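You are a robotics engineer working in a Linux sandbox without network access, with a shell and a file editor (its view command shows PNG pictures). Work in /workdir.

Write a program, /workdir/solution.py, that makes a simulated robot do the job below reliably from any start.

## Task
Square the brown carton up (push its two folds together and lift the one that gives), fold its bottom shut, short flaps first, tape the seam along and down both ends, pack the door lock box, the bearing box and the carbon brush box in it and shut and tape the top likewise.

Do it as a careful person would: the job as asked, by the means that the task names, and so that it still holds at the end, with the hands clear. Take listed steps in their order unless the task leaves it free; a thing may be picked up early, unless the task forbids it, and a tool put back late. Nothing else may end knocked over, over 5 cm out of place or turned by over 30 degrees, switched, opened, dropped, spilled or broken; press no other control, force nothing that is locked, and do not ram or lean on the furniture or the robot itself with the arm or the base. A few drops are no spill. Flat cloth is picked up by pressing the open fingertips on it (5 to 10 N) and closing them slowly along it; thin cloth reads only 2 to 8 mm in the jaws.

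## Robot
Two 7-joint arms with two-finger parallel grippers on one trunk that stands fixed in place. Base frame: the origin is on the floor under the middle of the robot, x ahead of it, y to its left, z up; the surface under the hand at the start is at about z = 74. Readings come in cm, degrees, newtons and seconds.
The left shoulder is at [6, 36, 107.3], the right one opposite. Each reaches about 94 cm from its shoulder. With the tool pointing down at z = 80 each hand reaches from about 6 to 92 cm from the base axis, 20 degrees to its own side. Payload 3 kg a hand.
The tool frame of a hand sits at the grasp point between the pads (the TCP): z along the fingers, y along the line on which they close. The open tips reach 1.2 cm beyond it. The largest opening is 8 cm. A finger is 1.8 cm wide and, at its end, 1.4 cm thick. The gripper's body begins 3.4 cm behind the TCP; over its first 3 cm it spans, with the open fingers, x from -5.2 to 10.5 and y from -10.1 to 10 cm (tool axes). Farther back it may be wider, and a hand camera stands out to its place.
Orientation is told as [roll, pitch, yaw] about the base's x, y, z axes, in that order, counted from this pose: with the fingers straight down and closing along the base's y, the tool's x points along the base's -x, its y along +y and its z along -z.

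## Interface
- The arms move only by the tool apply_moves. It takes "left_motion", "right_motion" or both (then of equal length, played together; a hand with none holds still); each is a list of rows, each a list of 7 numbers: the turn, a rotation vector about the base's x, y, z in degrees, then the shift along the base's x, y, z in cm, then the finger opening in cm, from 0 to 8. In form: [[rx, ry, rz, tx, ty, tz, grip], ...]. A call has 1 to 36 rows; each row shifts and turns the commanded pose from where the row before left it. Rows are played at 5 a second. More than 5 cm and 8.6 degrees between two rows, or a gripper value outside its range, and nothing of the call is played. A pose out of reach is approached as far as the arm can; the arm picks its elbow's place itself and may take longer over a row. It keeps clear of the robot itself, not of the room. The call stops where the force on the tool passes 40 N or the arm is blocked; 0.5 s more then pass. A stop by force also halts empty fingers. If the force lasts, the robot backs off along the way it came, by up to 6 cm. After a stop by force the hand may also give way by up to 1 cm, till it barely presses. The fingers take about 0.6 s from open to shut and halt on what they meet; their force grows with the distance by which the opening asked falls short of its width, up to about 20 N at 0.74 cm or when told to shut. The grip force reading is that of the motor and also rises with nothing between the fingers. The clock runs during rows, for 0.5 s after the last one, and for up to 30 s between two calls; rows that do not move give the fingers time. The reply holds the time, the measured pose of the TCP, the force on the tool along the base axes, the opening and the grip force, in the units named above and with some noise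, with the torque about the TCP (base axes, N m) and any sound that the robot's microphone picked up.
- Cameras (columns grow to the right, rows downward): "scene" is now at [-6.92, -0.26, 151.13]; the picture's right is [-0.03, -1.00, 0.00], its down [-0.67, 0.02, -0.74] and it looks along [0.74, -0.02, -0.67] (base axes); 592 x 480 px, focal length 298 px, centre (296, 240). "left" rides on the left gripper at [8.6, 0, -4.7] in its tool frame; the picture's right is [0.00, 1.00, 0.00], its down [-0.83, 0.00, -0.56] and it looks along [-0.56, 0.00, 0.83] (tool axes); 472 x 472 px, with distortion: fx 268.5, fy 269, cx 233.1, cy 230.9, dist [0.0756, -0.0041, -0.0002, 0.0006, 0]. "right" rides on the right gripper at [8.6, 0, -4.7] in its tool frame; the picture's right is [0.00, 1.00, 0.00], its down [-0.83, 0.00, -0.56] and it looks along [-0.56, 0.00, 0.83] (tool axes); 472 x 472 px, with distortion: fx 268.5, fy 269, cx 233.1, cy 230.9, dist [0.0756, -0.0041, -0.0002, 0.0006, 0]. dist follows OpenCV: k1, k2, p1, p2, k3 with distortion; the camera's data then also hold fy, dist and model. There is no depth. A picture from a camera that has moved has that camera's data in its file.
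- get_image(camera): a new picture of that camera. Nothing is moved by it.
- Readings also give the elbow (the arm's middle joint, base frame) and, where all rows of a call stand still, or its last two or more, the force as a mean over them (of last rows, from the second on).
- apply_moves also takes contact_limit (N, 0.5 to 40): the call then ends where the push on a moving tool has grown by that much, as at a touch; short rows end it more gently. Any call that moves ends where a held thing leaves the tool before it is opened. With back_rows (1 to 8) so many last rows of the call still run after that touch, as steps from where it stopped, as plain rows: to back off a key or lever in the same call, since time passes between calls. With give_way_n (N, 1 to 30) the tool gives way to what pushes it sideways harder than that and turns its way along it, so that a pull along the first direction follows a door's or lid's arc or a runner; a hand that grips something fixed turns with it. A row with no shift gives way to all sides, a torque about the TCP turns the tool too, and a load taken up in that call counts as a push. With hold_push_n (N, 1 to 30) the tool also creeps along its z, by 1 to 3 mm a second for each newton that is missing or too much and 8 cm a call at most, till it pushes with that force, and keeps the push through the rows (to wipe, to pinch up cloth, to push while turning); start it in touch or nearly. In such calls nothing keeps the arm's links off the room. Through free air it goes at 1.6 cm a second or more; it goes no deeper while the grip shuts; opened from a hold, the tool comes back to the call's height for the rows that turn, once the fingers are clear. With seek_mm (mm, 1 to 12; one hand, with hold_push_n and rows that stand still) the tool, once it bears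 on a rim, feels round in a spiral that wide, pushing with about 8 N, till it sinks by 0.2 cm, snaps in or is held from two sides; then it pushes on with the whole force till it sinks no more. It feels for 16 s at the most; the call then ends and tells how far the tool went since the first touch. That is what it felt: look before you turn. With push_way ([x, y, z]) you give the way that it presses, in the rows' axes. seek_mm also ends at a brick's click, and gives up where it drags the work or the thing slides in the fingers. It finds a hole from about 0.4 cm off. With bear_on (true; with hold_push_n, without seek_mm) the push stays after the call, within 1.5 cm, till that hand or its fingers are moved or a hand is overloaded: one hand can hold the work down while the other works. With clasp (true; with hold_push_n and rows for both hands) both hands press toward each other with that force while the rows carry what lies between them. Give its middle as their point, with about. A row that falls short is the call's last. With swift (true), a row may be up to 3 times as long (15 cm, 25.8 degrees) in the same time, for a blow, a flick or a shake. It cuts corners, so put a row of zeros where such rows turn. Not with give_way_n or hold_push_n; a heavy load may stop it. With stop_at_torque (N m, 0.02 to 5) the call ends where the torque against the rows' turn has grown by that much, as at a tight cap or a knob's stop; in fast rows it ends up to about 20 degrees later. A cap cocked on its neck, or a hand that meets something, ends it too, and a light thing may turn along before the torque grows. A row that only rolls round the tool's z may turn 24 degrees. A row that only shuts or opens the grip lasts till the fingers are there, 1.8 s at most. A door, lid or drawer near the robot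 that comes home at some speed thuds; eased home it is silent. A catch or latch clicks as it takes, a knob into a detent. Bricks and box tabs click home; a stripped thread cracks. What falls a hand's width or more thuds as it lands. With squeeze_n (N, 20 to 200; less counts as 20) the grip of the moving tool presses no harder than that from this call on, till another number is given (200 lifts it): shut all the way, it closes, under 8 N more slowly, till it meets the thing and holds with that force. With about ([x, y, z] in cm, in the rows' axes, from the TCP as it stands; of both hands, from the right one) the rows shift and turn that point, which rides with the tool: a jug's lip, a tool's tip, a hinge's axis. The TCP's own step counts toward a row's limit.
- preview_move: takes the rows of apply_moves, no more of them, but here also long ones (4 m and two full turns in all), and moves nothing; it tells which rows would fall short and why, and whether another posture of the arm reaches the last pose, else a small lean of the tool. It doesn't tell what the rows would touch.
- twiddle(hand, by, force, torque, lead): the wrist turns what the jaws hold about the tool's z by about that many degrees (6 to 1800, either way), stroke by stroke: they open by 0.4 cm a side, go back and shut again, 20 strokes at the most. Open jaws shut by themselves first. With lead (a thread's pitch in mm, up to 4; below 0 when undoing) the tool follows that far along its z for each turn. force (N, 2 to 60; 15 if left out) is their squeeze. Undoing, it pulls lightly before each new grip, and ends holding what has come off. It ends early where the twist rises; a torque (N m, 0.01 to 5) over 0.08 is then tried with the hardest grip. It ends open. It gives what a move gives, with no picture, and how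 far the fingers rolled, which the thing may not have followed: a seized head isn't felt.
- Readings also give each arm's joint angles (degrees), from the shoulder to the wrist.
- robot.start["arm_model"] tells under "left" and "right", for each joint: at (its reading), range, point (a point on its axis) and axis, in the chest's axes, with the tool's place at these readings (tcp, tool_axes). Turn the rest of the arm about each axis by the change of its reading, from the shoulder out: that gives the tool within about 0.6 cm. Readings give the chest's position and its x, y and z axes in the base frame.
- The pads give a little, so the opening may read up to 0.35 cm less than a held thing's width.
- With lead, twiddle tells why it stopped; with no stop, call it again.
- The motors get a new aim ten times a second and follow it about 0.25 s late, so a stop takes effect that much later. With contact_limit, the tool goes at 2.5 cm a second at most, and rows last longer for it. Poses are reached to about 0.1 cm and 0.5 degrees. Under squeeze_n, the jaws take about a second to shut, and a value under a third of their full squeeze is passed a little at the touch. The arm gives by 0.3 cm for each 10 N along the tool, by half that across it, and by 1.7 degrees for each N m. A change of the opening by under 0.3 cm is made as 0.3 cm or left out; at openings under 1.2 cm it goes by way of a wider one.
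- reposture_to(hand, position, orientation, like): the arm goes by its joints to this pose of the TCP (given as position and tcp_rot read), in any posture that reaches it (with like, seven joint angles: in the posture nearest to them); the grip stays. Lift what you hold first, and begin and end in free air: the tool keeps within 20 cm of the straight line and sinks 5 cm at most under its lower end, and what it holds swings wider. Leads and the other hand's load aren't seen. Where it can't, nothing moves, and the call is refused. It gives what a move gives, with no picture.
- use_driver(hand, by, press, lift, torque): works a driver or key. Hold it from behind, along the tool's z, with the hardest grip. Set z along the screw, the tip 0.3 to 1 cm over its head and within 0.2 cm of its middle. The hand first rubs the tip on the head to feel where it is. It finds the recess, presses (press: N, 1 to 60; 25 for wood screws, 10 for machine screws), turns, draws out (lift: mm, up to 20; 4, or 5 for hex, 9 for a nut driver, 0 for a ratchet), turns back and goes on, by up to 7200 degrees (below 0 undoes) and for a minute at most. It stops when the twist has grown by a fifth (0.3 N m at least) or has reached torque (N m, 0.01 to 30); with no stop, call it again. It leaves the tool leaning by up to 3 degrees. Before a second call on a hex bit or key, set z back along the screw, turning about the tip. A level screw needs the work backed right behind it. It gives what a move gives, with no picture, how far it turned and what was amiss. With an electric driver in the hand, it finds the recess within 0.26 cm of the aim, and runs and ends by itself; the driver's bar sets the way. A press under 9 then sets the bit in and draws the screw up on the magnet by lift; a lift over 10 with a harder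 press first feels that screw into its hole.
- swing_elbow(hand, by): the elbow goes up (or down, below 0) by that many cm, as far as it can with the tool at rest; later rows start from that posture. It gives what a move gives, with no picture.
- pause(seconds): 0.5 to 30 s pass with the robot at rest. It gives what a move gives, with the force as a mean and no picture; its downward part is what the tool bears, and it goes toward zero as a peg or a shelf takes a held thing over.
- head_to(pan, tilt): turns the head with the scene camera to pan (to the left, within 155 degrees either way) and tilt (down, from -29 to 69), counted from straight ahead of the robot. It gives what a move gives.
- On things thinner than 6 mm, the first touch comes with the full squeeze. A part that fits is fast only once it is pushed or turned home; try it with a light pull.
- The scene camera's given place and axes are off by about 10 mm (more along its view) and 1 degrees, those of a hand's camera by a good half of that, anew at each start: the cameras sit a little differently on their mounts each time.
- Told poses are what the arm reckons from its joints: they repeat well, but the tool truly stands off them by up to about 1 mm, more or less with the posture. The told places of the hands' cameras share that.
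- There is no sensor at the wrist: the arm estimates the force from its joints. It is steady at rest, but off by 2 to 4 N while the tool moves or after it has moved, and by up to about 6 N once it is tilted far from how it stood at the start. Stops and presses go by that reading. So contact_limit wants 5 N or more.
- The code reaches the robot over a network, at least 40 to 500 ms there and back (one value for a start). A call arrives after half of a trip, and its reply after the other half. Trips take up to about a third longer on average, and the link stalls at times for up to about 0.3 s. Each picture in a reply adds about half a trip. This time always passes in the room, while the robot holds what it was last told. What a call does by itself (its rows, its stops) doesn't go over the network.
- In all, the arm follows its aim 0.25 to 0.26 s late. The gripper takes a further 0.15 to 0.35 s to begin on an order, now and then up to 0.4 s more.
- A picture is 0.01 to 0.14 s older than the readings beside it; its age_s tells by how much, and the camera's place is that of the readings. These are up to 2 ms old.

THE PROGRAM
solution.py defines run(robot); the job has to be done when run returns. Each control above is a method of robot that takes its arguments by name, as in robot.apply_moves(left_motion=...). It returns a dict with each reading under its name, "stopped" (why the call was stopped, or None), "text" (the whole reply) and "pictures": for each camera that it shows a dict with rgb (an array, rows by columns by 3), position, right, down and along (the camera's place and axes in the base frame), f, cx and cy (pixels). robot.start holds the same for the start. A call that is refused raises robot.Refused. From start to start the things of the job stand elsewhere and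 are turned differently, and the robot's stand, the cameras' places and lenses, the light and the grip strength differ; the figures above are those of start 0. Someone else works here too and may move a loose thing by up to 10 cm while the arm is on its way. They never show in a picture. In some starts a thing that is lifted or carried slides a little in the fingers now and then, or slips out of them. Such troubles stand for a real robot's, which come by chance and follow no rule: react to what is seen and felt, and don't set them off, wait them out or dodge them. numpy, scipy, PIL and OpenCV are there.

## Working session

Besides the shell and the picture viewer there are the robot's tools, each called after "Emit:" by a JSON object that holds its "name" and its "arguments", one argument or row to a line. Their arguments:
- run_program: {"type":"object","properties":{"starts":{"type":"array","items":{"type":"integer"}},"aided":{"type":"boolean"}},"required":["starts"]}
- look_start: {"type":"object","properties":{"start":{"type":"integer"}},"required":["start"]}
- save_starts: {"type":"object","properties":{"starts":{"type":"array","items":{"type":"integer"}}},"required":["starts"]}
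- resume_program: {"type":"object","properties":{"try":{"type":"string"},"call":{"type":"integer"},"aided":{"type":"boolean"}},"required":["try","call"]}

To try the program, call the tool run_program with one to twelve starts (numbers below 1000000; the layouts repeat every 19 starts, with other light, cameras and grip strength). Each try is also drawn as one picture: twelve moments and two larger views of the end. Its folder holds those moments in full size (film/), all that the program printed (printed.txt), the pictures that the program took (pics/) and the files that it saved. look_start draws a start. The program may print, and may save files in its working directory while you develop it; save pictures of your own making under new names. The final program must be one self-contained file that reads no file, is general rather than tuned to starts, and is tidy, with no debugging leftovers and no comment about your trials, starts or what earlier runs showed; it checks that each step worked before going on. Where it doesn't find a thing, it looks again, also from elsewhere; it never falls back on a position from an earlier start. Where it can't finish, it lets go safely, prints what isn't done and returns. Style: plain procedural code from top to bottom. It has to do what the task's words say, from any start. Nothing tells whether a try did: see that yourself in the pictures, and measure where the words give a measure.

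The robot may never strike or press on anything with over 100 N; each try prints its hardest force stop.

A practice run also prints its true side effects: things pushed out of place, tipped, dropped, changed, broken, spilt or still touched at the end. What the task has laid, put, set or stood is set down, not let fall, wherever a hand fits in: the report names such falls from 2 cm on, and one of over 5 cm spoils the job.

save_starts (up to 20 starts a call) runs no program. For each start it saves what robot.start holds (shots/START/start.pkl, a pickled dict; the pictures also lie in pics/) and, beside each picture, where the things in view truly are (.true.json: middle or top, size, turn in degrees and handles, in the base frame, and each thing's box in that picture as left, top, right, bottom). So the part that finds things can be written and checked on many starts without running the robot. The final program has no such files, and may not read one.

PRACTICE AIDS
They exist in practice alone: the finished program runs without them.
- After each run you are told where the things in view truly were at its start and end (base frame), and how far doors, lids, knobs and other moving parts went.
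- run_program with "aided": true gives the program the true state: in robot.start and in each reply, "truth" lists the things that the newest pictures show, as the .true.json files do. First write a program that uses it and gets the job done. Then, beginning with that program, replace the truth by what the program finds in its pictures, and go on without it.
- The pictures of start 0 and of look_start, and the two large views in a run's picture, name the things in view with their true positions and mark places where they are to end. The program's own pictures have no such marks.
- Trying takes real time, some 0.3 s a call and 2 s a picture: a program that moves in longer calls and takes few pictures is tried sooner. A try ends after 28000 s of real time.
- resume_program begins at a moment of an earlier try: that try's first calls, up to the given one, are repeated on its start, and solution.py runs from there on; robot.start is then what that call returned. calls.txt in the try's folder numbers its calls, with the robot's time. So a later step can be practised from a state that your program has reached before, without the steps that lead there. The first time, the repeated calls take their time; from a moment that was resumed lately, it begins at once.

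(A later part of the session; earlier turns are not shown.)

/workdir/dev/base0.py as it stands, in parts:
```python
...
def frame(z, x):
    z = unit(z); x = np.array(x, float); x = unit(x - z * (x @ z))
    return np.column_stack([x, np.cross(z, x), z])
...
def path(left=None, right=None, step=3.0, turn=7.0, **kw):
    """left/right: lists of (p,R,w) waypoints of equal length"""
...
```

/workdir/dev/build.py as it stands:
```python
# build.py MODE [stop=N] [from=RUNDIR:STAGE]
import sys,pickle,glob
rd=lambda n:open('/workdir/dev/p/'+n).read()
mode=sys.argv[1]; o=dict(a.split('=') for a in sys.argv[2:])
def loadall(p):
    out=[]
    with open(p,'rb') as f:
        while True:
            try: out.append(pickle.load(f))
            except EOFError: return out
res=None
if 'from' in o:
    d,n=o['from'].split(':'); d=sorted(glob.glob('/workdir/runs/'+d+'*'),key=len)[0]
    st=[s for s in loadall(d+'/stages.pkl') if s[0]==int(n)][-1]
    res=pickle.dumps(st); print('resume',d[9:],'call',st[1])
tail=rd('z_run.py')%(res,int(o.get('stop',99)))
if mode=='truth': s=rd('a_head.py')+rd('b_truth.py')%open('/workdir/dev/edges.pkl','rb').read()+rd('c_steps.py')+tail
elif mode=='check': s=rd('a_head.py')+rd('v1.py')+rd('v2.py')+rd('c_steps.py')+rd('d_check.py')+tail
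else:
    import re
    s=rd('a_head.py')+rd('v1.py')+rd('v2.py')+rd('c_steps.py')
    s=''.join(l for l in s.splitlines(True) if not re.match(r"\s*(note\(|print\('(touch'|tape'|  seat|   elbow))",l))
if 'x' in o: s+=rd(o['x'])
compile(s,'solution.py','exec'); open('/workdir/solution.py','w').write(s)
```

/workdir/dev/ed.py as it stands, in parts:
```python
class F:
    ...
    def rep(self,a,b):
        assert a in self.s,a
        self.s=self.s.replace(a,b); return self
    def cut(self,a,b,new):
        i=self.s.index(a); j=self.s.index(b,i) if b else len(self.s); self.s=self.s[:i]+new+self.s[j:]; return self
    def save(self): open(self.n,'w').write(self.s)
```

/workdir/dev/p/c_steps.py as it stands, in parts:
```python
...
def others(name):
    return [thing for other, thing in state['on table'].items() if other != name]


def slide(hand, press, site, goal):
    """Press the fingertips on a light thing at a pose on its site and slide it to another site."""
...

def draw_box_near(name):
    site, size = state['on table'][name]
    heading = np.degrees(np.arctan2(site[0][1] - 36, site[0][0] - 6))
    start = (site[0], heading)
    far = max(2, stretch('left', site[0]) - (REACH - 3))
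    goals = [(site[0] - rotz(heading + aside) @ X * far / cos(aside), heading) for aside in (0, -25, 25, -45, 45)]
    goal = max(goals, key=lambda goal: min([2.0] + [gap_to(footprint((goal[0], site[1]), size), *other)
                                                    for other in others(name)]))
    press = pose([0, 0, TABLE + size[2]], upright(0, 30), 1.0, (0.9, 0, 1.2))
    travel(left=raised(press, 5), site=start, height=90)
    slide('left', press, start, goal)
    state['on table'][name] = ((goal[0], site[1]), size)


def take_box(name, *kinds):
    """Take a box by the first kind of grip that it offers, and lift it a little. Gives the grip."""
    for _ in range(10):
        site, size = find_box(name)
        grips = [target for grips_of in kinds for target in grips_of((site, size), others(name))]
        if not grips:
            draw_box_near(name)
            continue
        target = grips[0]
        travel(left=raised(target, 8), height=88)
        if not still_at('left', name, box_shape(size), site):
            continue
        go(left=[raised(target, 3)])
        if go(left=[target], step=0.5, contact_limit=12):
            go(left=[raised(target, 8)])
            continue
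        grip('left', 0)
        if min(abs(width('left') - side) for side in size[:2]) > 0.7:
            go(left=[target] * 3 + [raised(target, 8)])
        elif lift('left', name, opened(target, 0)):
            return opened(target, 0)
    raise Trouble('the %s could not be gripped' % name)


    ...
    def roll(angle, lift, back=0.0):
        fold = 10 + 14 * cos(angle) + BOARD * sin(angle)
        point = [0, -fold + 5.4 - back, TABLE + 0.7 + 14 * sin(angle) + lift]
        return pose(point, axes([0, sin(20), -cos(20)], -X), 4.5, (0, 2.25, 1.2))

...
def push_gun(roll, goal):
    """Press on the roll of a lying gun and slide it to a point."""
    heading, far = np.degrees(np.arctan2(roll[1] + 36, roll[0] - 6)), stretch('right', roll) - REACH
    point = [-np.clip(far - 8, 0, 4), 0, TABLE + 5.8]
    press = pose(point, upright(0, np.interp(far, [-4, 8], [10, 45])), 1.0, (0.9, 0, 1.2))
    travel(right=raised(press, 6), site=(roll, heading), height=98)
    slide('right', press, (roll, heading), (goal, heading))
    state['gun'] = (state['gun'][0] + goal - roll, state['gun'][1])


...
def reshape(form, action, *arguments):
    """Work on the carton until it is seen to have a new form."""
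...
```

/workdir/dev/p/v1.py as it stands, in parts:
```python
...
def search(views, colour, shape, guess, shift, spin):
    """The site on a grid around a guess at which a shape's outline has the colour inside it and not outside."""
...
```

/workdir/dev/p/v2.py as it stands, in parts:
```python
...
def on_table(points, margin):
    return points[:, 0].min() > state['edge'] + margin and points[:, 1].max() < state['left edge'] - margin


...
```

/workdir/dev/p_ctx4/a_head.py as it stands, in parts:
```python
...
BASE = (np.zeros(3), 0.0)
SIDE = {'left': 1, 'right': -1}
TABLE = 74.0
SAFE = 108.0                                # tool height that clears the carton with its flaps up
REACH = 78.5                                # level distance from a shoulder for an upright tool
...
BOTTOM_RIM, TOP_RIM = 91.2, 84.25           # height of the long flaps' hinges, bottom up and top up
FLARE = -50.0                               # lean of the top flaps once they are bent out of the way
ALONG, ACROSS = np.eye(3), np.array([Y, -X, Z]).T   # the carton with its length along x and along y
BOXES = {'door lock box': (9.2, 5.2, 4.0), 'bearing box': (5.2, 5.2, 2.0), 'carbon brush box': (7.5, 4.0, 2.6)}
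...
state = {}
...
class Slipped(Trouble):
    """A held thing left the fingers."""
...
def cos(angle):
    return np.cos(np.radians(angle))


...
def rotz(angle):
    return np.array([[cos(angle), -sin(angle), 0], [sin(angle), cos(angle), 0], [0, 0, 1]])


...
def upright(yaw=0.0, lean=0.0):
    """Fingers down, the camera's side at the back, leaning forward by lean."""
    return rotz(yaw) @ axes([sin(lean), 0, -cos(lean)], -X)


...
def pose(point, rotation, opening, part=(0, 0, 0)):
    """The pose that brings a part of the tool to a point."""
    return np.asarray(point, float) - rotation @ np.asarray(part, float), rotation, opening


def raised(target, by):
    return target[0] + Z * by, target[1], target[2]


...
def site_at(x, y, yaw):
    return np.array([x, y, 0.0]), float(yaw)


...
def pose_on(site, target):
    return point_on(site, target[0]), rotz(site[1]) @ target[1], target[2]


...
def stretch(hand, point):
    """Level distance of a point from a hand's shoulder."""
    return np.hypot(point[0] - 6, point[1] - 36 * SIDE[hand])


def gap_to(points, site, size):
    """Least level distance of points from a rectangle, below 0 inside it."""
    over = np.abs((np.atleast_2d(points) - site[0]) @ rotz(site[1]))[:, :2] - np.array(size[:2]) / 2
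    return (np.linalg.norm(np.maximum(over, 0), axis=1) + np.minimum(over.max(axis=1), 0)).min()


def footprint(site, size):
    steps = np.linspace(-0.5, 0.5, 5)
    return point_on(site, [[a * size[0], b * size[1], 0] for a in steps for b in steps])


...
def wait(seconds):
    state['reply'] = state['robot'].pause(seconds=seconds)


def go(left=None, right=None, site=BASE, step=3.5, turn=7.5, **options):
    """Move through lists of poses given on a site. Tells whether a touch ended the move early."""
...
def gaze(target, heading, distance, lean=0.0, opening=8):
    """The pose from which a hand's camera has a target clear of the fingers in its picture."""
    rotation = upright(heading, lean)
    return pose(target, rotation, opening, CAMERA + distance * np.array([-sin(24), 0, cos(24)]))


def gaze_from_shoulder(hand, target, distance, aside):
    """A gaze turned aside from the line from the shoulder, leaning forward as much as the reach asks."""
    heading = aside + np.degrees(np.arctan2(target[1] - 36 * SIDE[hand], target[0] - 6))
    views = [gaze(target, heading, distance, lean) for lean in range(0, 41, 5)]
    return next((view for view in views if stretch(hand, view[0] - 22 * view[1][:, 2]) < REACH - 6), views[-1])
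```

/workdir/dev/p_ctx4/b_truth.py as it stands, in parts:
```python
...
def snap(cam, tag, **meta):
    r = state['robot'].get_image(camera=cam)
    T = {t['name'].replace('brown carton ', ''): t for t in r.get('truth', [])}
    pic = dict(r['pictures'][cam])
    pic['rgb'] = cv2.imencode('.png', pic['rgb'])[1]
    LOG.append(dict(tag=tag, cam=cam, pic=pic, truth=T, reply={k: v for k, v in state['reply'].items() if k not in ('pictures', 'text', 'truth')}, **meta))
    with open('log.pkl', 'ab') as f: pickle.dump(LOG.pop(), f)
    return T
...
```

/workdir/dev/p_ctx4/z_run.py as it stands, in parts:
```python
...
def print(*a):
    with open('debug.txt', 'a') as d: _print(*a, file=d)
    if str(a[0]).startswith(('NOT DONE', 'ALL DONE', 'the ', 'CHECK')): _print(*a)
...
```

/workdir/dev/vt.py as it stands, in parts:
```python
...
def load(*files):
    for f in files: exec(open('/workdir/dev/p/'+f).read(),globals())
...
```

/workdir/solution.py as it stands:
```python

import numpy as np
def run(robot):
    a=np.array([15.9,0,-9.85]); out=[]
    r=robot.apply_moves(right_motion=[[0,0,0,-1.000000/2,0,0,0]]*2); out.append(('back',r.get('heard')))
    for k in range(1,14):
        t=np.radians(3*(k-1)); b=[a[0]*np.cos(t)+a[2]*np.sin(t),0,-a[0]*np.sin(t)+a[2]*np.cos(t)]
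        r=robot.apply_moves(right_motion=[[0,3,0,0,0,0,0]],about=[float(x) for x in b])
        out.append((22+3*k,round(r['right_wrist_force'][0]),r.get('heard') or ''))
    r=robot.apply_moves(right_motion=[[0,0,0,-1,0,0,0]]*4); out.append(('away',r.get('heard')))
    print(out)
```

Emit:
{"name": "resume_program", "arguments": {
  "try": "058_start112",
  "call": 326,
  "aided": true
}}

```text
start 112: the program ran to its end; ended at 864 s after 58 calls; force stops 0; side effects: none; picture: runs/063_start112/film.png
truly, at the start (base frame, cm): brown carton middle [75.6, -16.2, 74.2], turned -123.0 degrees; door lock box middle [68.1, 13.5, 76.0], turned -76.0 degrees; brown carton inside top [71.8, -13.8, 81.3], turned -123.0 degrees; bearing box middle [65.8, 1.3, 75.0], turned -97.0 degrees; carbon brush box middle [87.4, 9.0, 75.3], turned 104.0 degrees; brown carton right bottom flap middle [59.4, -25.9, 74.4], turned to -0.0 degrees (shut 90.0, open 0.0); brown carton back bottom flap middle [60.7, -23.2, 75.1], turned to 0.0 degrees (shut 90.0, open 0.0); brown carton right wall middle [66.2, -30.4, 74.4], turned to 2.0 degrees (shut 90.0, open 0.0); brown carton back wall middle [67.9, -27.9, 75.1], turned to 178.0 degrees (shut 90.0, open 0.0); brown carton right top flap middle [73.2, -34.9, 74.4], turned to -0.0 degrees (shut 90.0, open 0.0); brown carton back top flap middle [75.1, -32.6, 75.1], turned to 0.0 degrees (shut 90.0, open 0.0); brown carton front bottom flap middle [68.4, -11.5, 74.2], turned to 0.0 degrees (shut 90.0, open 0.0); brown carton left bottom flap middle [70.3, -9.2, 74.8], turned to 0.0 degrees (shut 90.0, open 0.0); brown carton left wall middle [77.2, -13.7, 74.8], turned to 2.0 degrees (shut 90.0, open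 0.0); brown carton front top flap middle [82.8, -20.9, 74.2], turned to 0.0 degrees (shut 90.0, open 0.0); brown carton left top flap middle [84.1, -18.2, 74.8], turned to 0.0 degrees (shut 90.0, open 0.0)
truly, at the end (base frame, cm): brown carton middle [68.2, 1.6, 79.2], turned -1.0 degrees; carbon brush box middle [68.5, -4.5, 81.6], turned -89.0 degrees
truly, parts that move: brown carton right bottom flap turns from 90 (shut) to 0 (open) degrees: -0 at the start, -0 to 89.7 on the way, 89.7 at the end; brown carton back bottom flap turns from 90 (shut) to 0 (open) degrees: 0 at the start, 0 to 0 on the way, 0 at the end; brown carton right wall turns from 90 (shut) to 0 (open) degrees: 2 at the start, 2 to 88.5 on the way, 88.5 at the end; brown carton back wall turns from 90 (shut) to 0 (open) degrees: 178 at the start, 91.5 to 178 on the way, 91.5 at the end; brown carton right top flap turns from 90 (shut) to 0 (open) degrees: -0 at the start, -0 to 87.9 on the way, 87.9 at the end; brown carton back top flap turns from 90 (shut) to 0 (open) degrees: 0 at the start, 0 to 50.7 on the way, 50.7 at the end; brown carton front bottom flap turns from 90 (shut) to 0 (open) degrees: 0 at the start, 0 to 90 on the way, 90 at the end; brown carton left bottom flap turns from 90 (shut) to 0 (open) degrees: 0 at the start, 0 to 89.7 on the way, 89.7 at the end
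the tape gun is not to be seen
CHECK home (array([ 82.62165414, -51.19477547,   0.        ]), 36.16830250952643) (array([ 82.43961541, -51.11205374,   0.        ]), 36.0280834310594)
ALL DONE 864.1
```

```bash
cd /workdir/dev; r=063_start112; awk '/see/{ if ($0 ~ /share 0.[0-5]/) next} {print}' ../runs/$r/debug.txt | sed 's/| l [^|]*|/|/' | cut -c1-175 | sed -n 5,20p
```

```text
      c7 apply t738.6 | r [84.1, -37.4, 109.7] F[1, 1, -1] w8.0  
      c9 apply t744.1 | r [80.1, -11.9, 116.2] F[0, 1, -2] w8.0  
  see find tape gun [102.8  -9.3] 79.8 share 0.61 [] moved [-0.7 -2.1]  
  see find tape gun [101.2 -21.2] -99.6 share 0.60 [] moved [ -2.3 -14. ]  
      c11 apply t750.4 | r [84.2, -12.1, 101.8] F[1, 0, -1] w8.0  
the tape gun is not to be seen
      c13 apply t754.3 | r [71.8, -12.3, 114.3] F[2, 0, -1] w8.0  
      c15 apply t757.5 | r [74.6, -22.0, 114.3] F[0, 1, -2] w8.0  
      c17 apply t769.0 | r [92.9, -28.4, 87.3] F[1, 1, -3] w1.01  
      c18 apply t770.2 | r [92.9, -28.4, 82.4] F[1, 1, -2] w1.01  
      c19 apply t772.4 | r [92.9, -28.4, 80.7] F[0, 1, -2] w1.01  
      c20 apply t779.6 | r [67.8, -49.5, 80.4] F[4, 1, 4] w1.01  
      c21 apply t780.8 | r [67.6, -49.5, 84.9] F[2, 1, -3] w1.01  
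      c22 apply t783.9 | r [69.3, -49.3, 104.6] F[1, 0, -2] w8.0  
      c24 apply t786.9 | r [68.5, -41.2, 109.9] F[0, 1, -2] w8.0  
      c26 apply t791.0 | r [67.9, -36.4, 115.4] F[2, 0, 0] w8.0  
```

```bash
cd /workdir/dev; python - <<'E'
import re,glob
for d in sorted(glob.glob('/workdir/runs/058_*')):
    out=[]
    for l in open(d+'/debug.txt'):
        if l.startswith('#'): st=l.split()[1]
        m=re.search(r'see (\w+) (.*?) \[.*share (\S+) .*moved \[ *(\S+) +(\S+) *\]',l)
        if m and float(m[3])>0.7 and max(abs(float(m[4])),abs(float(m[5])))>2.0: out.append('%s:%s %s %s,%s'%(st,m[1],m[2],m[4],m[5]))
        if re.match(r'(the |a |stopped)',l): out.append(st+':'+l.strip()[:50])
    print(d[-3:],out[:8])
E
grep -n -B8 -A12 "^the bearing box slipped" ../runs/058_start112/debug.txt | sed 's/| r [^|]*F[^w]*w[0-9.]*//' | cut -c1-150 | awk '/see/{ if ($0 ~ /share 0.[0-5]/) next} {print}'; grep -il "fall\|fell" ../runs/*/printed.txt | head
```

```text
105 []
106 ['5:the tape gun slid in the fingers']
107 ['8:find bearing box 6.8,3.8']
108 ['1:find door lock box 3.8,3.7', '1:find door lock box 1.6,3.4']
109 []
110 ['5:find tape gun 3.8,0.1', '8:find door lock box 0.1,-3.']
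111 []
112 ['8:the bearing box slipped from the fingers', '8:find bearing box 0.1,4.6', '10:a held thing slipped from the fingers', '10:a hand fell 11 cm short of its aim', '10:the tape gun is not to be seen']
113 []
114 []
256-      c226 apply t508.4 | l [71.1, 26.1, 83.7] F[1, 0, 0] w8.0   
257-  see still_at bearing box [71.1 26.1] -90.1 share 0.99 [] moved [ 0.  -0.1]  
258-      c228 apply t509.7 | l [71.1, 26.1, 78.8] F[0, 0, 0] w8.0   
259-      c229 apply t511.5 | l [71.1, 26.1, 75.7] F[2, -1, 0] w8.0   
260-      c230 apply t513.1 | l [71.1, 26.1, 75.7] F[2, 0, 0] w5.19   
261-      c232 apply t514.9 | l [71.0, 26.1, 80.2] F[2, 1, -2] w5.19   
262-  seat bearing box 0.132 0.996
263-      c234 apply t517.2 | l [71.0, 21.5, 95.7] F[0, 0, 0] w0.0  thud stopped in row 7 (left hand): the held thing left the tool; the commanded pos
264:the bearing box slipped from the fingers
265-      c235 apply t520.2 | l [71.0, 21.5, 107.7] F[1, 1, -1] w5.0   
266-      c236 apply t522.9 | l [70.6, -7.0, 96.6] F[-1, 0, 0] w8.0   
267-      c238 apply t525.9 | l [68.2, 22.1, 95.8] F[0, -1, 0] w8.0   
268-  see find bearing box [71.1 26.1] -90.6 share 0.97 [] moved [0.1 4.6]  
271-      c240 apply t528.3 | l [71.2, 26.1, 83.6] F[1, 0, 0] w8.0   
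272-  see still_at bearing box [71.2 26.2] -90.1 share 0.98 [] moved [0.  0.1]  
273-      c242 apply t529.6 | l [71.2, 26.0, 78.7] F[2, 0, 0] w8.0   
274-      c243 apply t531.4 | l [71.2, 26.1, 75.6] F[1, 2, 0] w8.0   
275-      c244 apply t533.2 | l [71.2, 26.1, 75.7] F[1, 2, 0] w5.19   
276-      c246 apply t535.0 | l [71.2, 26.1, 80.2] F[0, 1, -1] w5.19   
../runs/032_start0/printed.txt
../runs/033_start0/printed.txt
../runs/034_start0/printed.txt
../runs/034_start1/printed.txt
../runs/034_start17/printed.txt
../runs/034_start6/printed.txt
../runs/036_start0/printed.txt
../runs/036_start6/printed.txt
../runs/036_start7/printed.txt
../runs/037_start0/printed.txt
```

```bash
cd /workdir/dev; cat > mk5.py <<'E'
import pickle,sys
def loadall(p):
    out=[]
    with open(p,'rb') as f:
        while True:
            try: out.append(pickle.load(f))
            except EOFError: return out
S={}
for n in (105,107,108,109,113,114):
    st=[s for s in loadall('/workdir/runs/058_start%d/stages.pkl'%n) if s[0]==8][-1]
    t=float([l for l in open('/workdir/runs/058_start%d/debug.txt'%n) if l.startswith('# 8')][0].split()[-1])
    S[t]=st[2]; print(n,st[1],t)
open('p/x5.py','w').write('''
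import random as _rnd
_S = %r
_travel = travel; _done = set(); _R = _rnd.SystemRandom()
def travel(left=None, right=None, site=BASE, height=SAFE):
    f = inspect.stack()[1]
    if f.function == 'lower_into_carton' and f.frame.f_locals['name'] not in _done:
        name = f.frame.f_locals['name']; _done.add(name)
        a, b, k = state['left'], pose_on(site, left), _R.uniform(0.25, 1.05)
        p = a[0] + (b[0] - a[0]) * min(k, 1); p[2] = height
        R = Rotation.from_rotvec(Rotation.from_matrix(b[1] @ a[1].T).as_rotvec() * min(k, 1)).as_matrix() @ a[1]
        go(left=[raised(a, height - a[0][2]), (p, R, 0)], step=4.5)
        go(left=[(p, R, 8)] * 4); wait(1); snap('scene', 'dropped'); g = state['T'].get(name)
        print('CHECK drop', name, round(k, 2), np.round(p - site[0]), g and (np.round(g['centre'] - site[0], 1).tolist(), g['yaw'], g['tilt']))
        raise Slipped()
    return _travel(left, right, site, height)
def _load():
    S = pickle.loads(_S); state.update(S[min(S, key=lambda t: abs(t - state['reply']['time']))])
def _shift():
    state['spot'] = site_at(state['spot'][0][0] + 1, state['spot'][0][1] + 3, 0)
    reshape(state['form'], centre, TOP_RIM); print('CHECK centre', state['spot'], state['carton'])
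STEPS = (('load', _load, ()),) + STEPS[8:10] + (('centre', _shift, ()),)
''' % pickle.dumps(S))
E
python mk5.py; python build.py check x=x5.py
```

```text
105 208 463.6
107 188 431.7
108 205 453.9
109 217 474.5
113 208 487.8
114 201 452.5
```

Emit:
{"name": "resume_program", "arguments": {
  "try": "058_start105",
  "call": 208,
  "aided": true
}}

```text
start 105: the program ran to its end; ended at 689 s after 115 calls; force stops 0; side effects: wc bearing was dropped, not set down; wc lock was dropped, not set down; picture: runs/064_start105/film.png
truly, at the start (base frame, cm): brown carton middle [71.9, -15.2, 74.2], turned -78.0 degrees; door lock box middle [76.0, 19.3, 76.0], turned -92.0 degrees; brown carton inside top [67.5, -16.1, 81.3], turned -78.0 degrees; bearing box middle [75.4, 6.1, 75.0], turned 15.0 degrees; carbon brush box middle [86.0, 3.8, 75.3], turned 80.0 degrees; brown carton back bottom flap middle [66.3, -30.7, 75.1], turned to 0.0 degrees (shut 90.0, open 0.0); brown carton right bottom flap middle [67.3, -33.5, 74.4], turned to -0.0 degrees (shut 90.0, open 0.0); brown carton front bottom flap middle [63.4, -17.0, 74.2], turned to 0.0 degrees (shut 90.0, open 0.0); brown carton left bottom flap middle [63.2, -13.9, 74.8], turned to 0.0 degrees (shut 90.0, open 0.0); brown carton back wall middle [74.7, -28.9, 75.1], turned to 178.0 degrees (shut 90.0, open 0.0); brown carton left wall middle [71.3, -12.3, 74.8], turned to 2.0 degrees (shut 90.0, open 0.0); brown carton left top flap middle [79.4, -10.6, 74.8], turned to 0.0 degrees (shut 90.0, open 0.0); brown carton back top flap middle [83.2, -27.1, 75.1], turned to 0.0 degrees (shut 90.0, open 0.0); brown carton front top flap middle [80.3, -13.4, 74.2], turned to 0.0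 degrees (shut 90.0, open 0.0)
truly, at the end (base frame, cm): brown carton middle [65.0, 4.1, 79.2], turned 0.0 degrees; carbon brush box middle [65.3, -3.2, 79.8], turned -86.0 degrees; brown carton front top flap middle [65.0, 2.0, 87.1], turned to 37.3 degrees (shut 90.0, open 0.0)
truly, parts that move: brown carton back bottom flap turns from 90 (shut) to 0 (open) degrees: 0 at the start, 0 to 90.4 on the way, 90 at the end; brown carton right bottom flap turns from 90 (shut) to 0 (open) degrees: -0 at the start, -0 to 166.6 on the way, 89.7 at the end; brown carton front bottom flap turns from 90 (shut) to 0 (open) degrees: 0 at the start, -0.2 to 90.3 on the way, 90 at the end; brown carton left bottom flap turns from 90 (shut) to 0 (open) degrees: 0 at the start, 0 to 167.8 on the way, 89.7 at the end; brown carton back wall turns from 90 (shut) to 0 (open) degrees: 178 at the start, 45 to 178 on the way, 92.1 at the end; brown carton left wall turns from 90 (shut) to 0 (open) degrees: 2 at the start, 2 to 135 on the way, 87.9 at the end; brown carton left top flap turns from 90 (shut) to 0 (open) degrees: 0 at the start, -98.1 to 166.7 on the way, 87.8 at the end; brown carton back top flap turns from 90 (shut) to 0 (open) degrees: 0 at the start, -98.6 to 86.1 on the way, 35.5 at the end
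CHECK drop door lock box 0.94 [ 2.  2. 97.] ([1.7, 1.8, 76.6], -9.0, 5)
the door lock box slipped from the fingers
CHECK drop bearing box 1.0 [ 1.  0. 96.] ([-0.7, -5.1, 75.7], -78.0, 0)
the bearing box slipped from the fingers
CHECK drop carbon brush box 0.38 [ 2. 26. 96.] ([2.1, 26.0, 75.3], 180.0, 0)
the carbon brush box slipped from the fingers
CHECK centre (array([65., -3.,  0.]), 0.0) (array([65.10045937, -3.02057988,  0.        ]), 0.3384322713868556)
ALL DONE 689.3
```

Emit:
{"name": "resume_program", "arguments": {
  "try": "058_start107",
  "call": 188,
  "aided": true
}}

```text
start 107: the program ran to its end; ended at 584 s after 102 calls; force stops 0; side effects: wc lock was dropped, not set down; door lock box was let fall 19 cm into its place; bearing box was let fall 3 cm into its place; picture: runs/065_start107/film.png
truly, at the start (base frame, cm): brown carton middle [70.3, -5.8, 74.2], turned -105.0 degrees; door lock box middle [78.6, 14.2, 76.0], turned -178.0 degrees; brown carton inside top [65.9, -4.6, 81.3], turned -105.0 degrees; bearing box middle [71.2, 21.2, 75.0], turned -96.0 degrees; carbon brush box middle [71.3, 34.7, 75.3], turned 18.0 degrees; brown carton back wall middle [66.6, -19.3, 75.1], turned to 178.0 degrees (shut 90.0, open 0.0); brown carton back bottom flap middle [58.3, -17.0, 75.1], turned to 0.0 degrees (shut 90.0, open 0.0); brown carton back top flap middle [75.0, -21.5, 75.1], turned to 0.0 degrees (shut 90.0, open 0.0); brown carton front bottom flap middle [61.9, -3.5, 74.2], turned to 0.0 degrees (shut 90.0, open 0.0); brown carton left wall middle [71.0, -2.8, 74.8], turned to 2.0 degrees (shut 90.0, open 0.0); brown carton front top flap middle [78.6, -8.0, 74.2], turned to 0.0 degrees (shut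 90.0, open 0.0); brown carton left bottom flap middle [63.1, -0.7, 74.8], turned to 0.0 degrees (shut 90.0, open 0.0); red tape gun middle [72.9, -44.6, 76.9], turned 10.0 degrees; brown carton left top flap middle [79.0, -5.0, 74.8], turned to 0.0 degrees (shut 90.0, open 0.0)
truly, at the end (base frame, cm): brown carton middle [72.2, -9.8, 79.2], turned -94.0 degrees; door lock box middle [65.9, -9.2, 76.4], turned -2.0 degrees; brown carton inside top [65.1, -9.3, 74.8], turned -94.0 degrees; bearing box middle [65.4, -4.4, 77.3], turned -91.0 degrees; carbon brush box middle [65.3, -7.6, 79.7], turned -1.0 degrees; brown carton right top flap middle [64.2, -22.4, 86.3], turned to -48.1 degrees (shut 90.0, open 0.0); brown carton back top flap middle [55.1, -9.2, 86.6], turned to -50.5 degrees (shut 90.0, open 0.0); brown carton left top flap middle [65.9, 4.1, 84.3], turned to -83.9 degrees (shut 90.0, open 0.0); brown carton front top flap middle [74.8, -10.0, 86.7], turned to -47.9 degrees (shut 90.0, open 0.0); brown carton right wall middle [64.2, -19.8, 79.2], turned to 87.3 degrees (shut 90.0, open 0.0)
truly, parts that move: brown carton back wall turns from 90 (shut) to 0 (open) degrees: 178 at the start, 45 to 178 on the way, 92.7 at the end; brown carton back bottom flap turns from 90 (shut) to 0 (open) degrees: 0 at the start, 0 to 90.4 on the way, 90 at the end; brown carton back top flap turns from 90 (shut) to 0 (open) degrees: 0 at the start, -101.3 to 1.5 on the way, -50.5 at the end; brown carton front bottom flap turns from 90 (shut) to 0 (open) degrees: 0 at the start, 0 to 90.3 on the way, 90 at the end; brown carton left wall turns from 90 (shut) to 0 (open) degrees: 2 at the start, 2 to 135 on the way, 87.3 at the end; brown carton front top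 flap turns from 90 (shut) to 0 (open) degrees: 0 at the start, -97.2 to 1.3 on the way, -47.9 at the end; brown carton left bottom flap turns from 90 (shut) to 0 (open) degrees: 0 at the start, 0 to 166.6 on the way, 89.7 at the end; brown carton left top flap turns from 90 (shut) to 0 (open) degrees: 0 at the start, -144.6 to 0 on the way, -83.9 at the end
CHECK drop door lock box 1.03 [ 2. -0. 97.] ([1.9, 0.0, 76.4], 0.0, 0)
the door lock box slipped from the fingers
CHECK drop bearing box 0.37 [-1. 22. 96.] ([-0.5, 22.0, 75.0], -89.0, 0)
the bearing box slipped from the fingers
CHECK drop carbon brush box 0.54 [ 4. 17. 96.] ([3.7, 17.1, 75.3], 8.0, 0)
the carbon brush box slipped from the fingers
NOT DONE: pack the boxes - Trouble('the carton is not seen in the shape that it should have') | line ['pack_boxes:1358', 'find_carton:631']
```

Emit:
{"name": "resume_program", "arguments": {
  "try": "058_start114",
  "call": 201,
  "aided": true
}}

```text
start 114: the program ran to its end; ended at 565 s after 76 calls; force stops 0; side effects: wc brushes was dropped, not set down; bearing box was let fall 3 cm into its place; carbon brush box was let fall 17 cm into its place; picture: runs/066_start114/film.png
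truly, at the start (base frame, cm): brown carton middle [72.6, -25.0, 74.2], turned -67.0 degrees; door lock box middle [61.1, -6.4, 76.0], turned 73.0 degrees; brown carton inside top [68.5, -26.8, 81.3], turned -67.0 degrees; bearing box middle [73.2, -2.4, 75.0], turned 52.0 degrees; carbon brush box middle [78.8, 14.0, 75.3], turned 53.0 degrees; brown carton left bottom flap middle [63.9, -25.5, 74.8], turned to 0.0 degrees (shut 90.0, open 0.0); brown carton front bottom flap middle [64.7, -28.4, 74.2], turned to 0.0 degrees (shut 90.0, open 0.0); brown carton back bottom flap middle [70.2, -41.3, 75.1], turned to 0.0 degrees (shut 90.0, open 0.0); brown carton right bottom flap middle [71.7, -43.9, 74.4], turned to -0.0 degrees (shut 90.0, open 0.0); brown carton left wall middle [71.5, -22.3, 74.8], turned to 2.0 degrees (shut 90.0, open 0.0); brown carton back wall middle [78.1, -37.9, 75.1], turned to 178.0 degrees (shut 90.0, open 0.0)
truly, at the end (base frame, cm): brown carton middle [73.3, -15.8, 79.2], turned -96.0 degrees; door lock box middle [69.4, -19.8, 76.7], turned -90.0 degrees; brown carton inside top [66.1, -15.1, 74.8], turned -96.0 degrees; bearing box middle [66.8, -11.4, 75.7], turned 89.0 degrees; carbon brush box middle [66.6, -9.9, 78.0], turned -2.0 degrees; brown carton right top flap middle [64.9, -28.3, 86.2], turned to -49.3 degrees (shut 90.0, open 0.0); brown carton back top flap middle [56.2, -14.7, 86.7], turned to -48.9 degrees (shut 90.0, open 0.0); brown carton left top flap middle [67.3, -1.8, 84.5], turned to -80.2 degrees (shut 90.0, open 0.0); brown carton front top flap middle [75.9, -16.1, 86.7], turned to -48.3 degrees (shut 90.0, open 0.0); brown carton right wall middle [65.1, -25.6, 79.2], turned to 87.4 degrees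 (shut 90.0, open 0.0)
truly, parts that move: brown carton left bottom flap turns from 90 (shut) to 0 (open) degrees: 0 at the start, 0 to 167.7 on the way, 89.8 at the end; brown carton front bottom flap turns from 90 (shut) to 0 (open) degrees: 0 at the start, -0.2 to 90.3 on the way, 90.1 at the end; brown carton back bottom flap turns from 90 (shut) to 0 (open) degrees: 0 at the start, 0 to 90.4 on the way, 90 at the end; brown carton right bottom flap turns from 90 (shut) to 0 (open) degrees: -0 at the start, -0 to 165.4 on the way, 89.8 at the end; brown carton left wall turns from 90 (shut) to 0 (open) degrees: 2 at the start, 2 to 135 on the way, 87.4 at the end; brown carton back wall turns from 90 (shut) to 0 (open) degrees: 178 at the start, 45 to 178 on the way, 92.6 at the end; brown carton left top flap turns from 90 (shut) to 0 (open) degrees: 0 at the start, -144.9 to 0 on the way, -80.2 at the end; brown carton front top flap turns from 90 (shut) to 0 (open) degrees: 0 at the start, -98.3 to 1.1 on the way, -48.3 at the end
CHECK drop door lock box 0.57 [ 8. 16. 97.] ([2.8, -5.4, 76.7], -91.0, 180)
the door lock box slipped from the fingers
CHECK drop bearing box 0.45 [ 3. 20. 96.] ([3.2, 20.0, 75.0], 90.0, 0)
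the bearing box slipped from the fingers
CHECK drop carbon brush box 0.95 [ 1.  1. 96.] ([0.5, 1.7, 78.0], -2.0, 0)
the carbon brush box slipped from the fingers
NOT DONE: pack the boxes - Trouble('the carton is not seen in the shape that it should have') | line ['pack_boxes:1358', 'find_carton:631']
```

```bash
cd /workdir/dev; cat > /tmp/e1.py <<'E'
import sys; sys.path.insert(0,'/workdir/dev')
from ed import F
f=F('c_steps.py')
f.cut('def draw_box_near(','def take_box(','''def draw_box(name, heading, far):
    """Reach out to a box along a heading and draw it back that far, where there is room."""
    site, size = state['on table'][name]
    start = (site[0], heading)
    goals = [(site[0] - rotz(heading + aside) @ X * far / cos(aside), heading) for aside in (0, -25, 25, -45, 45)]
    spaces = [(footprint((goal[0], site[1]), size), goal) for goal in goals]
    _, goal = max(spaces, key=lambda space: (on_table(space[0], 1), min([2.0] + [gap_to(space[0], *other) for other in others(name)])))
    press = pose([0, 0, TABLE + size[2]], upright(0, 30), 1.0, (0.9, 0, 1.2))
    travel(left=raised(press, 4), site=goal, height=95)
    go(left=[raised(press, 4)], site=start, step=2)
    slide('left', press, start, goal)
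    state['on table'][name] = ((goal[0], site[1]), size)


''')
f.rep('''        if not grips:
            draw_box_near(name)
            continue
''','''        if 'carton' not in state['on table'] and gap_to(site[0], state['carton'], FLARED) < 9:
            draw_box(name, -90, state['carton'][0][1] + 28 - site[0][1])
            continue
        if not grips:
            draw_box(name, bearing('left', site[0]), max(2, stretch('left', site[0]) - REACH + 3))
            continue
''')
f.rep("np.degrees(np.arctan2(roll[1] + 36, roll[0] - 6))","bearing('right', roll)").save()
f=F('a_head.py')
f.rep("ALONG, ACROSS =","FLARED = (31.2, 25.3)                       # length and width of the carton with those flaps\nALONG, ACROSS =")
f.rep("def gap_to(",'''def bearing(hand, point):
    """Heading of a point from a hand's shoulder."""
    return np.degrees(np.arctan2(point[1] - 36 * SIDE[hand], point[0] - 6))


def gap_to(''')
f.rep('''    heading = aside + np.degrees(np.arctan2(target[1] - 36 * SIDE[hand], target[0] - 6))
    views = [gaze(target, heading, distance, lean) for lean in range(0, 41, 5)]''','''    views = [gaze(target, bearing(hand, target) + aside, distance, lean) for lean in range(0, 41, 5)]''')
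f.rep("FLARED = (31.2, 25.3)                       # length and width of the carton with those flaps","FLARED = (25.3, 31.2)                       # the carton's size along x and y with those flaps out").save()
E
python /tmp/e1.py; sed -i 's/_R.uniform(0.25, 1.05)/_R.uniform(0.35, 0.62)/; s/ + (("centre", _shift, ()),)//' mk5.py; sed -i "s/ + (('centre', _shift, ()),)//" mk5.py; python mk5.py >/dev/null; python build.py check x=x5.py
```

```text
(no output)
```

Emit:
{"name": "resume_program", "arguments": {
  "try": "058_start105",
  "call": 208,
  "aided": true
}}

```text
start 105: the program ran to its end; ended at 698 s after 123 calls; force stops 0; side effects: wc bearing was dropped, not set down; picture: runs/067_start105/film.png
truly, at the start (base frame, cm): brown carton middle [71.9, -15.2, 74.2], turned -78.0 degrees; door lock box middle [76.0, 19.3, 76.0], turned -92.0 degrees; brown carton inside top [67.5, -16.1, 81.3], turned -78.0 degrees; bearing box middle [75.4, 6.1, 75.0], turned 15.0 degrees; carbon brush box middle [86.0, 3.8, 75.3], turned 80.0 degrees; brown carton back bottom flap middle [66.3, -30.7, 75.1], turned to 0.0 degrees (shut 90.0, open 0.0); brown carton right bottom flap middle [67.3, -33.5, 74.4], turned to -0.0 degrees (shut 90.0, open 0.0); brown carton front bottom flap middle [63.4, -17.0, 74.2], turned to 0.0 degrees (shut 90.0, open 0.0); brown carton left bottom flap middle [63.2, -13.9, 74.8], turned to 0.0 degrees (shut 90.0, open 0.0); brown carton back wall middle [74.7, -28.9, 75.1], turned to 178.0 degrees (shut 90.0, open 0.0); brown carton left wall middle [71.3, -12.3, 74.8], turned to 2.0 degrees (shut 90.0, open 0.0); brown carton left top flap middle [79.4, -10.6, 74.8], turned to 0.0 degrees (shut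 90.0, open 0.0); brown carton back top flap middle [83.2, -27.1, 75.1], turned to 0.0 degrees (shut 90.0, open 0.0); brown carton front top flap middle [80.3, -13.4, 74.2], turned to 0.0 degrees (shut 90.0, open 0.0)
truly, at the end (base frame, cm): brown carton middle [63.9, 1.4, 79.2], turned -1.0 degrees; carbon brush box middle [64.0, -4.9, 81.0], turned -90.0 degrees; brown carton back top flap middle [64.2, -10.9, 87.2], turned to 36.0 degrees (shut 90.0, open 0.0)
truly, parts that move: brown carton back bottom flap turns from 90 (shut) to 0 (open) degrees: 0 at the start, 0 to 90 on the way, 90 at the end; brown carton right bottom flap turns from 90 (shut) to 0 (open) degrees: -0 at the start, -0 to 89.8 on the way, 89.7 at the end; brown carton front bottom flap turns from 90 (shut) to 0 (open) degrees: 0 at the start, 0 to 90.2 on the way, 90.1 at the end; brown carton left bottom flap turns from 90 (shut) to 0 (open) degrees: 0 at the start, 0 to 89.8 on the way, 89.7 at the end; brown carton back wall turns from 90 (shut) to 0 (open) degrees: 178 at the start, 92.1 to 178 on the way, 92.1 at the end; brown carton left wall turns from 90 (shut) to 0 (open) degrees: 2 at the start, 2 to 87.9 on the way, 87.9 at the end; brown carton left top flap turns from 90 (shut) to 0 (open) degrees: 0 at the start, -48.9 to 166.5 on the way, 87.8 at the end; brown carton back top flap turns from 90 (shut) to 0 (open) degrees: 0 at the start, -48.6 to 85.9 on the way, 36 at the end
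CHECK drop door lock box 0.51 [-3. 16. 97.] ([-11.5, 29.3, 76.6], 112.0, 90)
the door lock box slipped from the fingers
CHECK drop bearing box 0.59 [ 1. 14. 96.] ([1.5, 2.3, 77.3], 91.0, 93)
the bearing box slipped from the fingers
CHECK drop carbon brush box 0.62 [ 2. 16. 96.] None
the carbon brush box slipped from the fingers
ALL DONE 697.5
```

Emit:
{"name": "resume_program", "arguments": {
  "try": "058_start107",
  "call": 188,
  "aided": true
}}

```text
start 107: the program ran to its end; ended at 744 s after 159 calls; force stops 0; side effects: none; picture: runs/068_start107/film.png
truly, at the start (base frame, cm): brown carton middle [70.3, -5.8, 74.2], turned -105.0 degrees; door lock box middle [78.6, 14.2, 76.0], turned -178.0 degrees; brown carton inside top [65.9, -4.6, 81.3], turned -105.0 degrees; bearing box middle [71.2, 21.2, 75.0], turned -96.0 degrees; carbon brush box middle [71.3, 34.7, 75.3], turned 18.0 degrees; brown carton back wall middle [66.6, -19.3, 75.1], turned to 178.0 degrees (shut 90.0, open 0.0); brown carton back bottom flap middle [58.3, -17.0, 75.1], turned to 0.0 degrees (shut 90.0, open 0.0); brown carton back top flap middle [75.0, -21.5, 75.1], turned to 0.0 degrees (shut 90.0, open 0.0); brown carton front bottom flap middle [61.9, -3.5, 74.2], turned to 0.0 degrees (shut 90.0, open 0.0); brown carton left wall middle [71.0, -2.8, 74.8], turned to 2.0 degrees (shut 90.0, open 0.0); brown carton front top flap middle [78.6, -8.0, 74.2], turned to 0.0 degrees (shut 90.0, open 0.0); brown carton left bottom flap middle [63.1, -0.7, 74.8], turned to 0.0 degrees (shut 90.0, open 0.0); red tape gun middle [72.9, -44.6, 76.9], turned 10.0 degrees; brown carton left top flap middle [79.0, -5.0, 74.8], turned to 0.0 degrees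 (shut 90.0, open 0.0)
truly, at the end (base frame, cm): brown carton middle [63.8, 4.8, 79.2], turned 0.0 degrees; carbon brush box middle [64.1, -1.2, 81.6], turned 91.0 degrees; brown carton front top flap middle [63.8, 2.6, 87.1], turned to 38.7 degrees (shut 90.0, open 0.0); red tape gun middle [73.0, -44.7, 76.9], turned 11.0 degrees
truly, parts that move: brown carton back wall turns from 90 (shut) to 0 (open) degrees: 178 at the start, 90.9 to 178 on the way, 90.9 at the end; brown carton back bottom flap turns from 90 (shut) to 0 (open) degrees: 0 at the start, 0 to 90 on the way, 90 at the end; brown carton back top flap turns from 90 (shut) to 0 (open) degrees: 0 at the start, -56.4 to 85 on the way, 33.5 at the end; brown carton front bottom flap turns from 90 (shut) to 0 (open) degrees: 0 at the start, 0 to 90.2 on the way, 90.1 at the end; brown carton left wall turns from 90 (shut) to 0 (open) degrees: 2 at the start, 2 to 89.1 on the way, 89.1 at the end; brown carton front top flap turns from 90 (shut) to 0 (open) degrees: 0 at the start, -48.1 to 87.7 on the way, 38.7 at the end; brown carton left bottom flap turns from 90 (shut) to 0 (open) degrees: 0 at the start, 0 to 89.8 on the way, 89.7 at the end; brown carton left top flap turns from 90 (shut) to 0 (open) degrees: 0 at the start, -50.3 to 168.8 on the way, 88.3 at the end
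CHECK drop door lock box 0.49 [-3. 23. 97.] ([-4.7, 21.7, 76.0], 59.0, 0)
the door lock box slipped from the fingers
CHECK drop bearing box 0.45 [-4. 17. 96.] ([-4.1, 20.7, 75.0], 88.0, 180)
the bearing box slipped from the fingers
CHECK drop carbon brush box 0.45 [ 4. 20. 96.] ([4.2, 20.3, 75.3], 12.0, 0)
the carbon brush box slipped from the fingers
ALL DONE 743.8
```

Emit:
{"name": "resume_program", "arguments": {
  "try": "058_start114",
  "call": 201,
  "aided": true
}}

```text
start 114: the program ran to its end; ended at 493 s after 25 calls; force stops 0; side effects: wc lock was dropped, not set down; door lock box was let fall 19 cm into its place; picture: runs/069_start114/film.png
truly, at the start (base frame, cm): brown carton middle [72.6, -25.0, 74.2], turned -67.0 degrees; door lock box middle [61.1, -6.4, 76.0], turned 73.0 degrees; brown carton inside top [68.5, -26.8, 81.3], turned -67.0 degrees; bearing box middle [73.2, -2.4, 75.0], turned 52.0 degrees; carbon brush box middle [78.8, 14.0, 75.3], turned 53.0 degrees; brown carton left bottom flap middle [63.9, -25.5, 74.8], turned to 0.0 degrees (shut 90.0, open 0.0); brown carton front bottom flap middle [64.7, -28.4, 74.2], turned to 0.0 degrees (shut 90.0, open 0.0); brown carton back bottom flap middle [70.2, -41.3, 75.1], turned to 0.0 degrees (shut 90.0, open 0.0); brown carton right bottom flap middle [71.7, -43.9, 74.4], turned to -0.0 degrees (shut 90.0, open 0.0); brown carton left wall middle [71.5, -22.3, 74.8], turned to 2.0 degrees (shut 90.0, open 0.0); brown carton back wall middle [78.1, -37.9, 75.1], turned to 178.0 degrees (shut 90.0, open 0.0)
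truly, at the end (base frame, cm): brown carton middle [73.1, -11.8, 79.2], turned -93.0 degrees; door lock box middle [84.2, 4.9, 76.6], turned 171.0 degrees; bearing box middle [71.1, 24.6, 75.0], turned 90.0 degrees; carbon brush box middle [62.0, 16.5, 75.3], turned 0.0 degrees; brown carton left top flap middle [66.5, 1.2, 86.2], turned to -49.4 degrees (shut 90.0, open 0.0); brown carton left wall middle [66.5, -1.5, 79.2], turned to 87.4 degrees (shut 90.0, open 0.0); brown carton front top flap middle [75.8, -11.9, 86.7], turned to -48.5 degrees (shut 90.0, open 0.0); brown carton left bottom flap middle [66.5, -5.1, 74.6], turned to 89.8 degrees (shut 90.0, open 0.0); brown carton front bottom flap middle [69.6, -11.6, 74.2], turned to 90.2 degrees (shut 90.0, open 0.0); brown carton back bottom flap middle [62.3, -11.8, 74.2], turned to 90.0 degrees (shut 90.0, open 0.0); notepad middle [113.5, 11.0, 74.4], turned -4.0 degrees; brown carton back wall middle [58.8, -11.6, 79.2], turned to 92.6 degrees (shut 90.0, open 0.0); brown carton right bottom flap middle [65.4, -18.3, 74.6], turned to 89.8 degrees (shut 90.0, open 0.0); brown carton back top flap middle [56.1, -11.5, 86.7], turned to -48.6 degrees (shut 90.0, open 0.0); brown carton right wall middle [65.4, -21.9, 79.2], turned to 87.4 degrees (shut 90.0, open 0.0); brown carton right top flap middle [65.4, -24.6, 86.2], turned to -50.1 degrees (shut 90.0, open 0.0)
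truly, parts that move: brown carton left bottom flap turns from 90 (shut) to 0 (open) degrees: 0 at the start, 0 to 89.8 on the way, 89.8 at the end; brown carton front bottom flap turns from 90 (shut) to 0 (open) degrees: 0 at the start, 0 to 90.2 on the way, 90.2 at the end; brown carton back bottom flap turns from 90 (shut) to 0 (open) degrees: 0 at the start, 0 to 90 on the way, 90 at the end; brown carton right bottom flap turns from 90 (shut) to 0 (open) degrees: -0 at the start, -0 to 89.8 on the way, 89.8 at the end; brown carton left wall turns from 90 (shut) to 0 (open) degrees: 2 at the start, 2 to 87.4 on the way, 87.4 at the end; brown carton back wall turns from 90 (shut) to 0 (open) degrees: 178 at the start, 92.6 to 178 on the way, 92.6 at the end; brown carton right top flap turns from 90 (shut) to 0 (open) degrees: -50.1 at the start, -50.1 to -50.1 on the way, -50.1 at the end; brown carton left top flap turns from 90 (shut) to 0 (open) degrees: -49.4 at the start, -49.4 to -49.4 on the way, -49.4 at the end
CHECK drop door lock box 0.42 [10. 21. 97.] ([18.1, 16.5, 76.6], 171.0, 90)
the door lock box slipped from the fingers
NOT DONE: pack the boxes - Trouble('a hand fell 3 cm short of its aim') | line ['pack_boxes:1365', 'pack:862', 'take_box:760', 'draw_box:750', 'slide:733', 'go:197']
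```

```bash
cd /workdir/dev; wc -l p/*.py; cat build.py; ls /workdir
```

```text
    286 p/a_head.py
    116 p/b_truth.py
    723 p/c_steps.py
     45 p/d_check.py
    225 p/v1.py
    233 p/v1_sift.py
    159 p/v2.py
     43 p/x1.py
     12 p/x2.py
     27 p/x3.py
      9 p/x4.py
     22 p/x5.py
     40 p/z_run.py
   1940 total
# build.py MODE [stop=N] [from=RUNDIR:STAGE]
import sys,pickle,glob
rd=lambda n:open('/workdir/dev/p/'+n).read()
mode=sys.argv[1]; o=dict(a.split('=') for a in sys.argv[2:])
def loadall(p):
    out=[]
    with open(p,'rb') as f:
        while True:
            try: out.append(pickle.load(f))
            except EOFError: return out
res=None
if 'from' in o:
    d,n=o['from'].split(':'); d=sorted(glob.glob('/workdir/runs/'+d+'*'),key=len)[0]
    st=[s for s in loadall(d+'/stages.pkl') if s[0]==int(n)][-1]
    res=pickle.dumps(st); print('resume',d[9:],'call',st[1])
tail=rd('z_run.py')%(res,int(o.get('stop',99)))
if mode=='truth': s=rd('a_head.py')+rd('b_truth.py')%open('/workdir/dev/edges.pkl','rb').read()+rd('c_steps.py')+tail
elif mode=='check': s=rd('a_head.py')+rd('v1.py')+rd('v2.py')+rd('c_steps.py')+rd('d_check.py')+tail
else:
    import re
    s=rd('a_head.py')+rd('v1.py')+rd('v2.py')+rd('c_steps.py')
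    s=''.join(l for l in s.splitlines(True) if not re.match(r"\s*(note\(|print\('(touch'|tape'|  seat|   elbow))",l))
if 'x' in o: s+=rd(o['x'])
compile(s,'solution.py','exec'); open('/workdir/solution.py','w').write(s)
dev
pics
runs
shots
solution.py
start0
```

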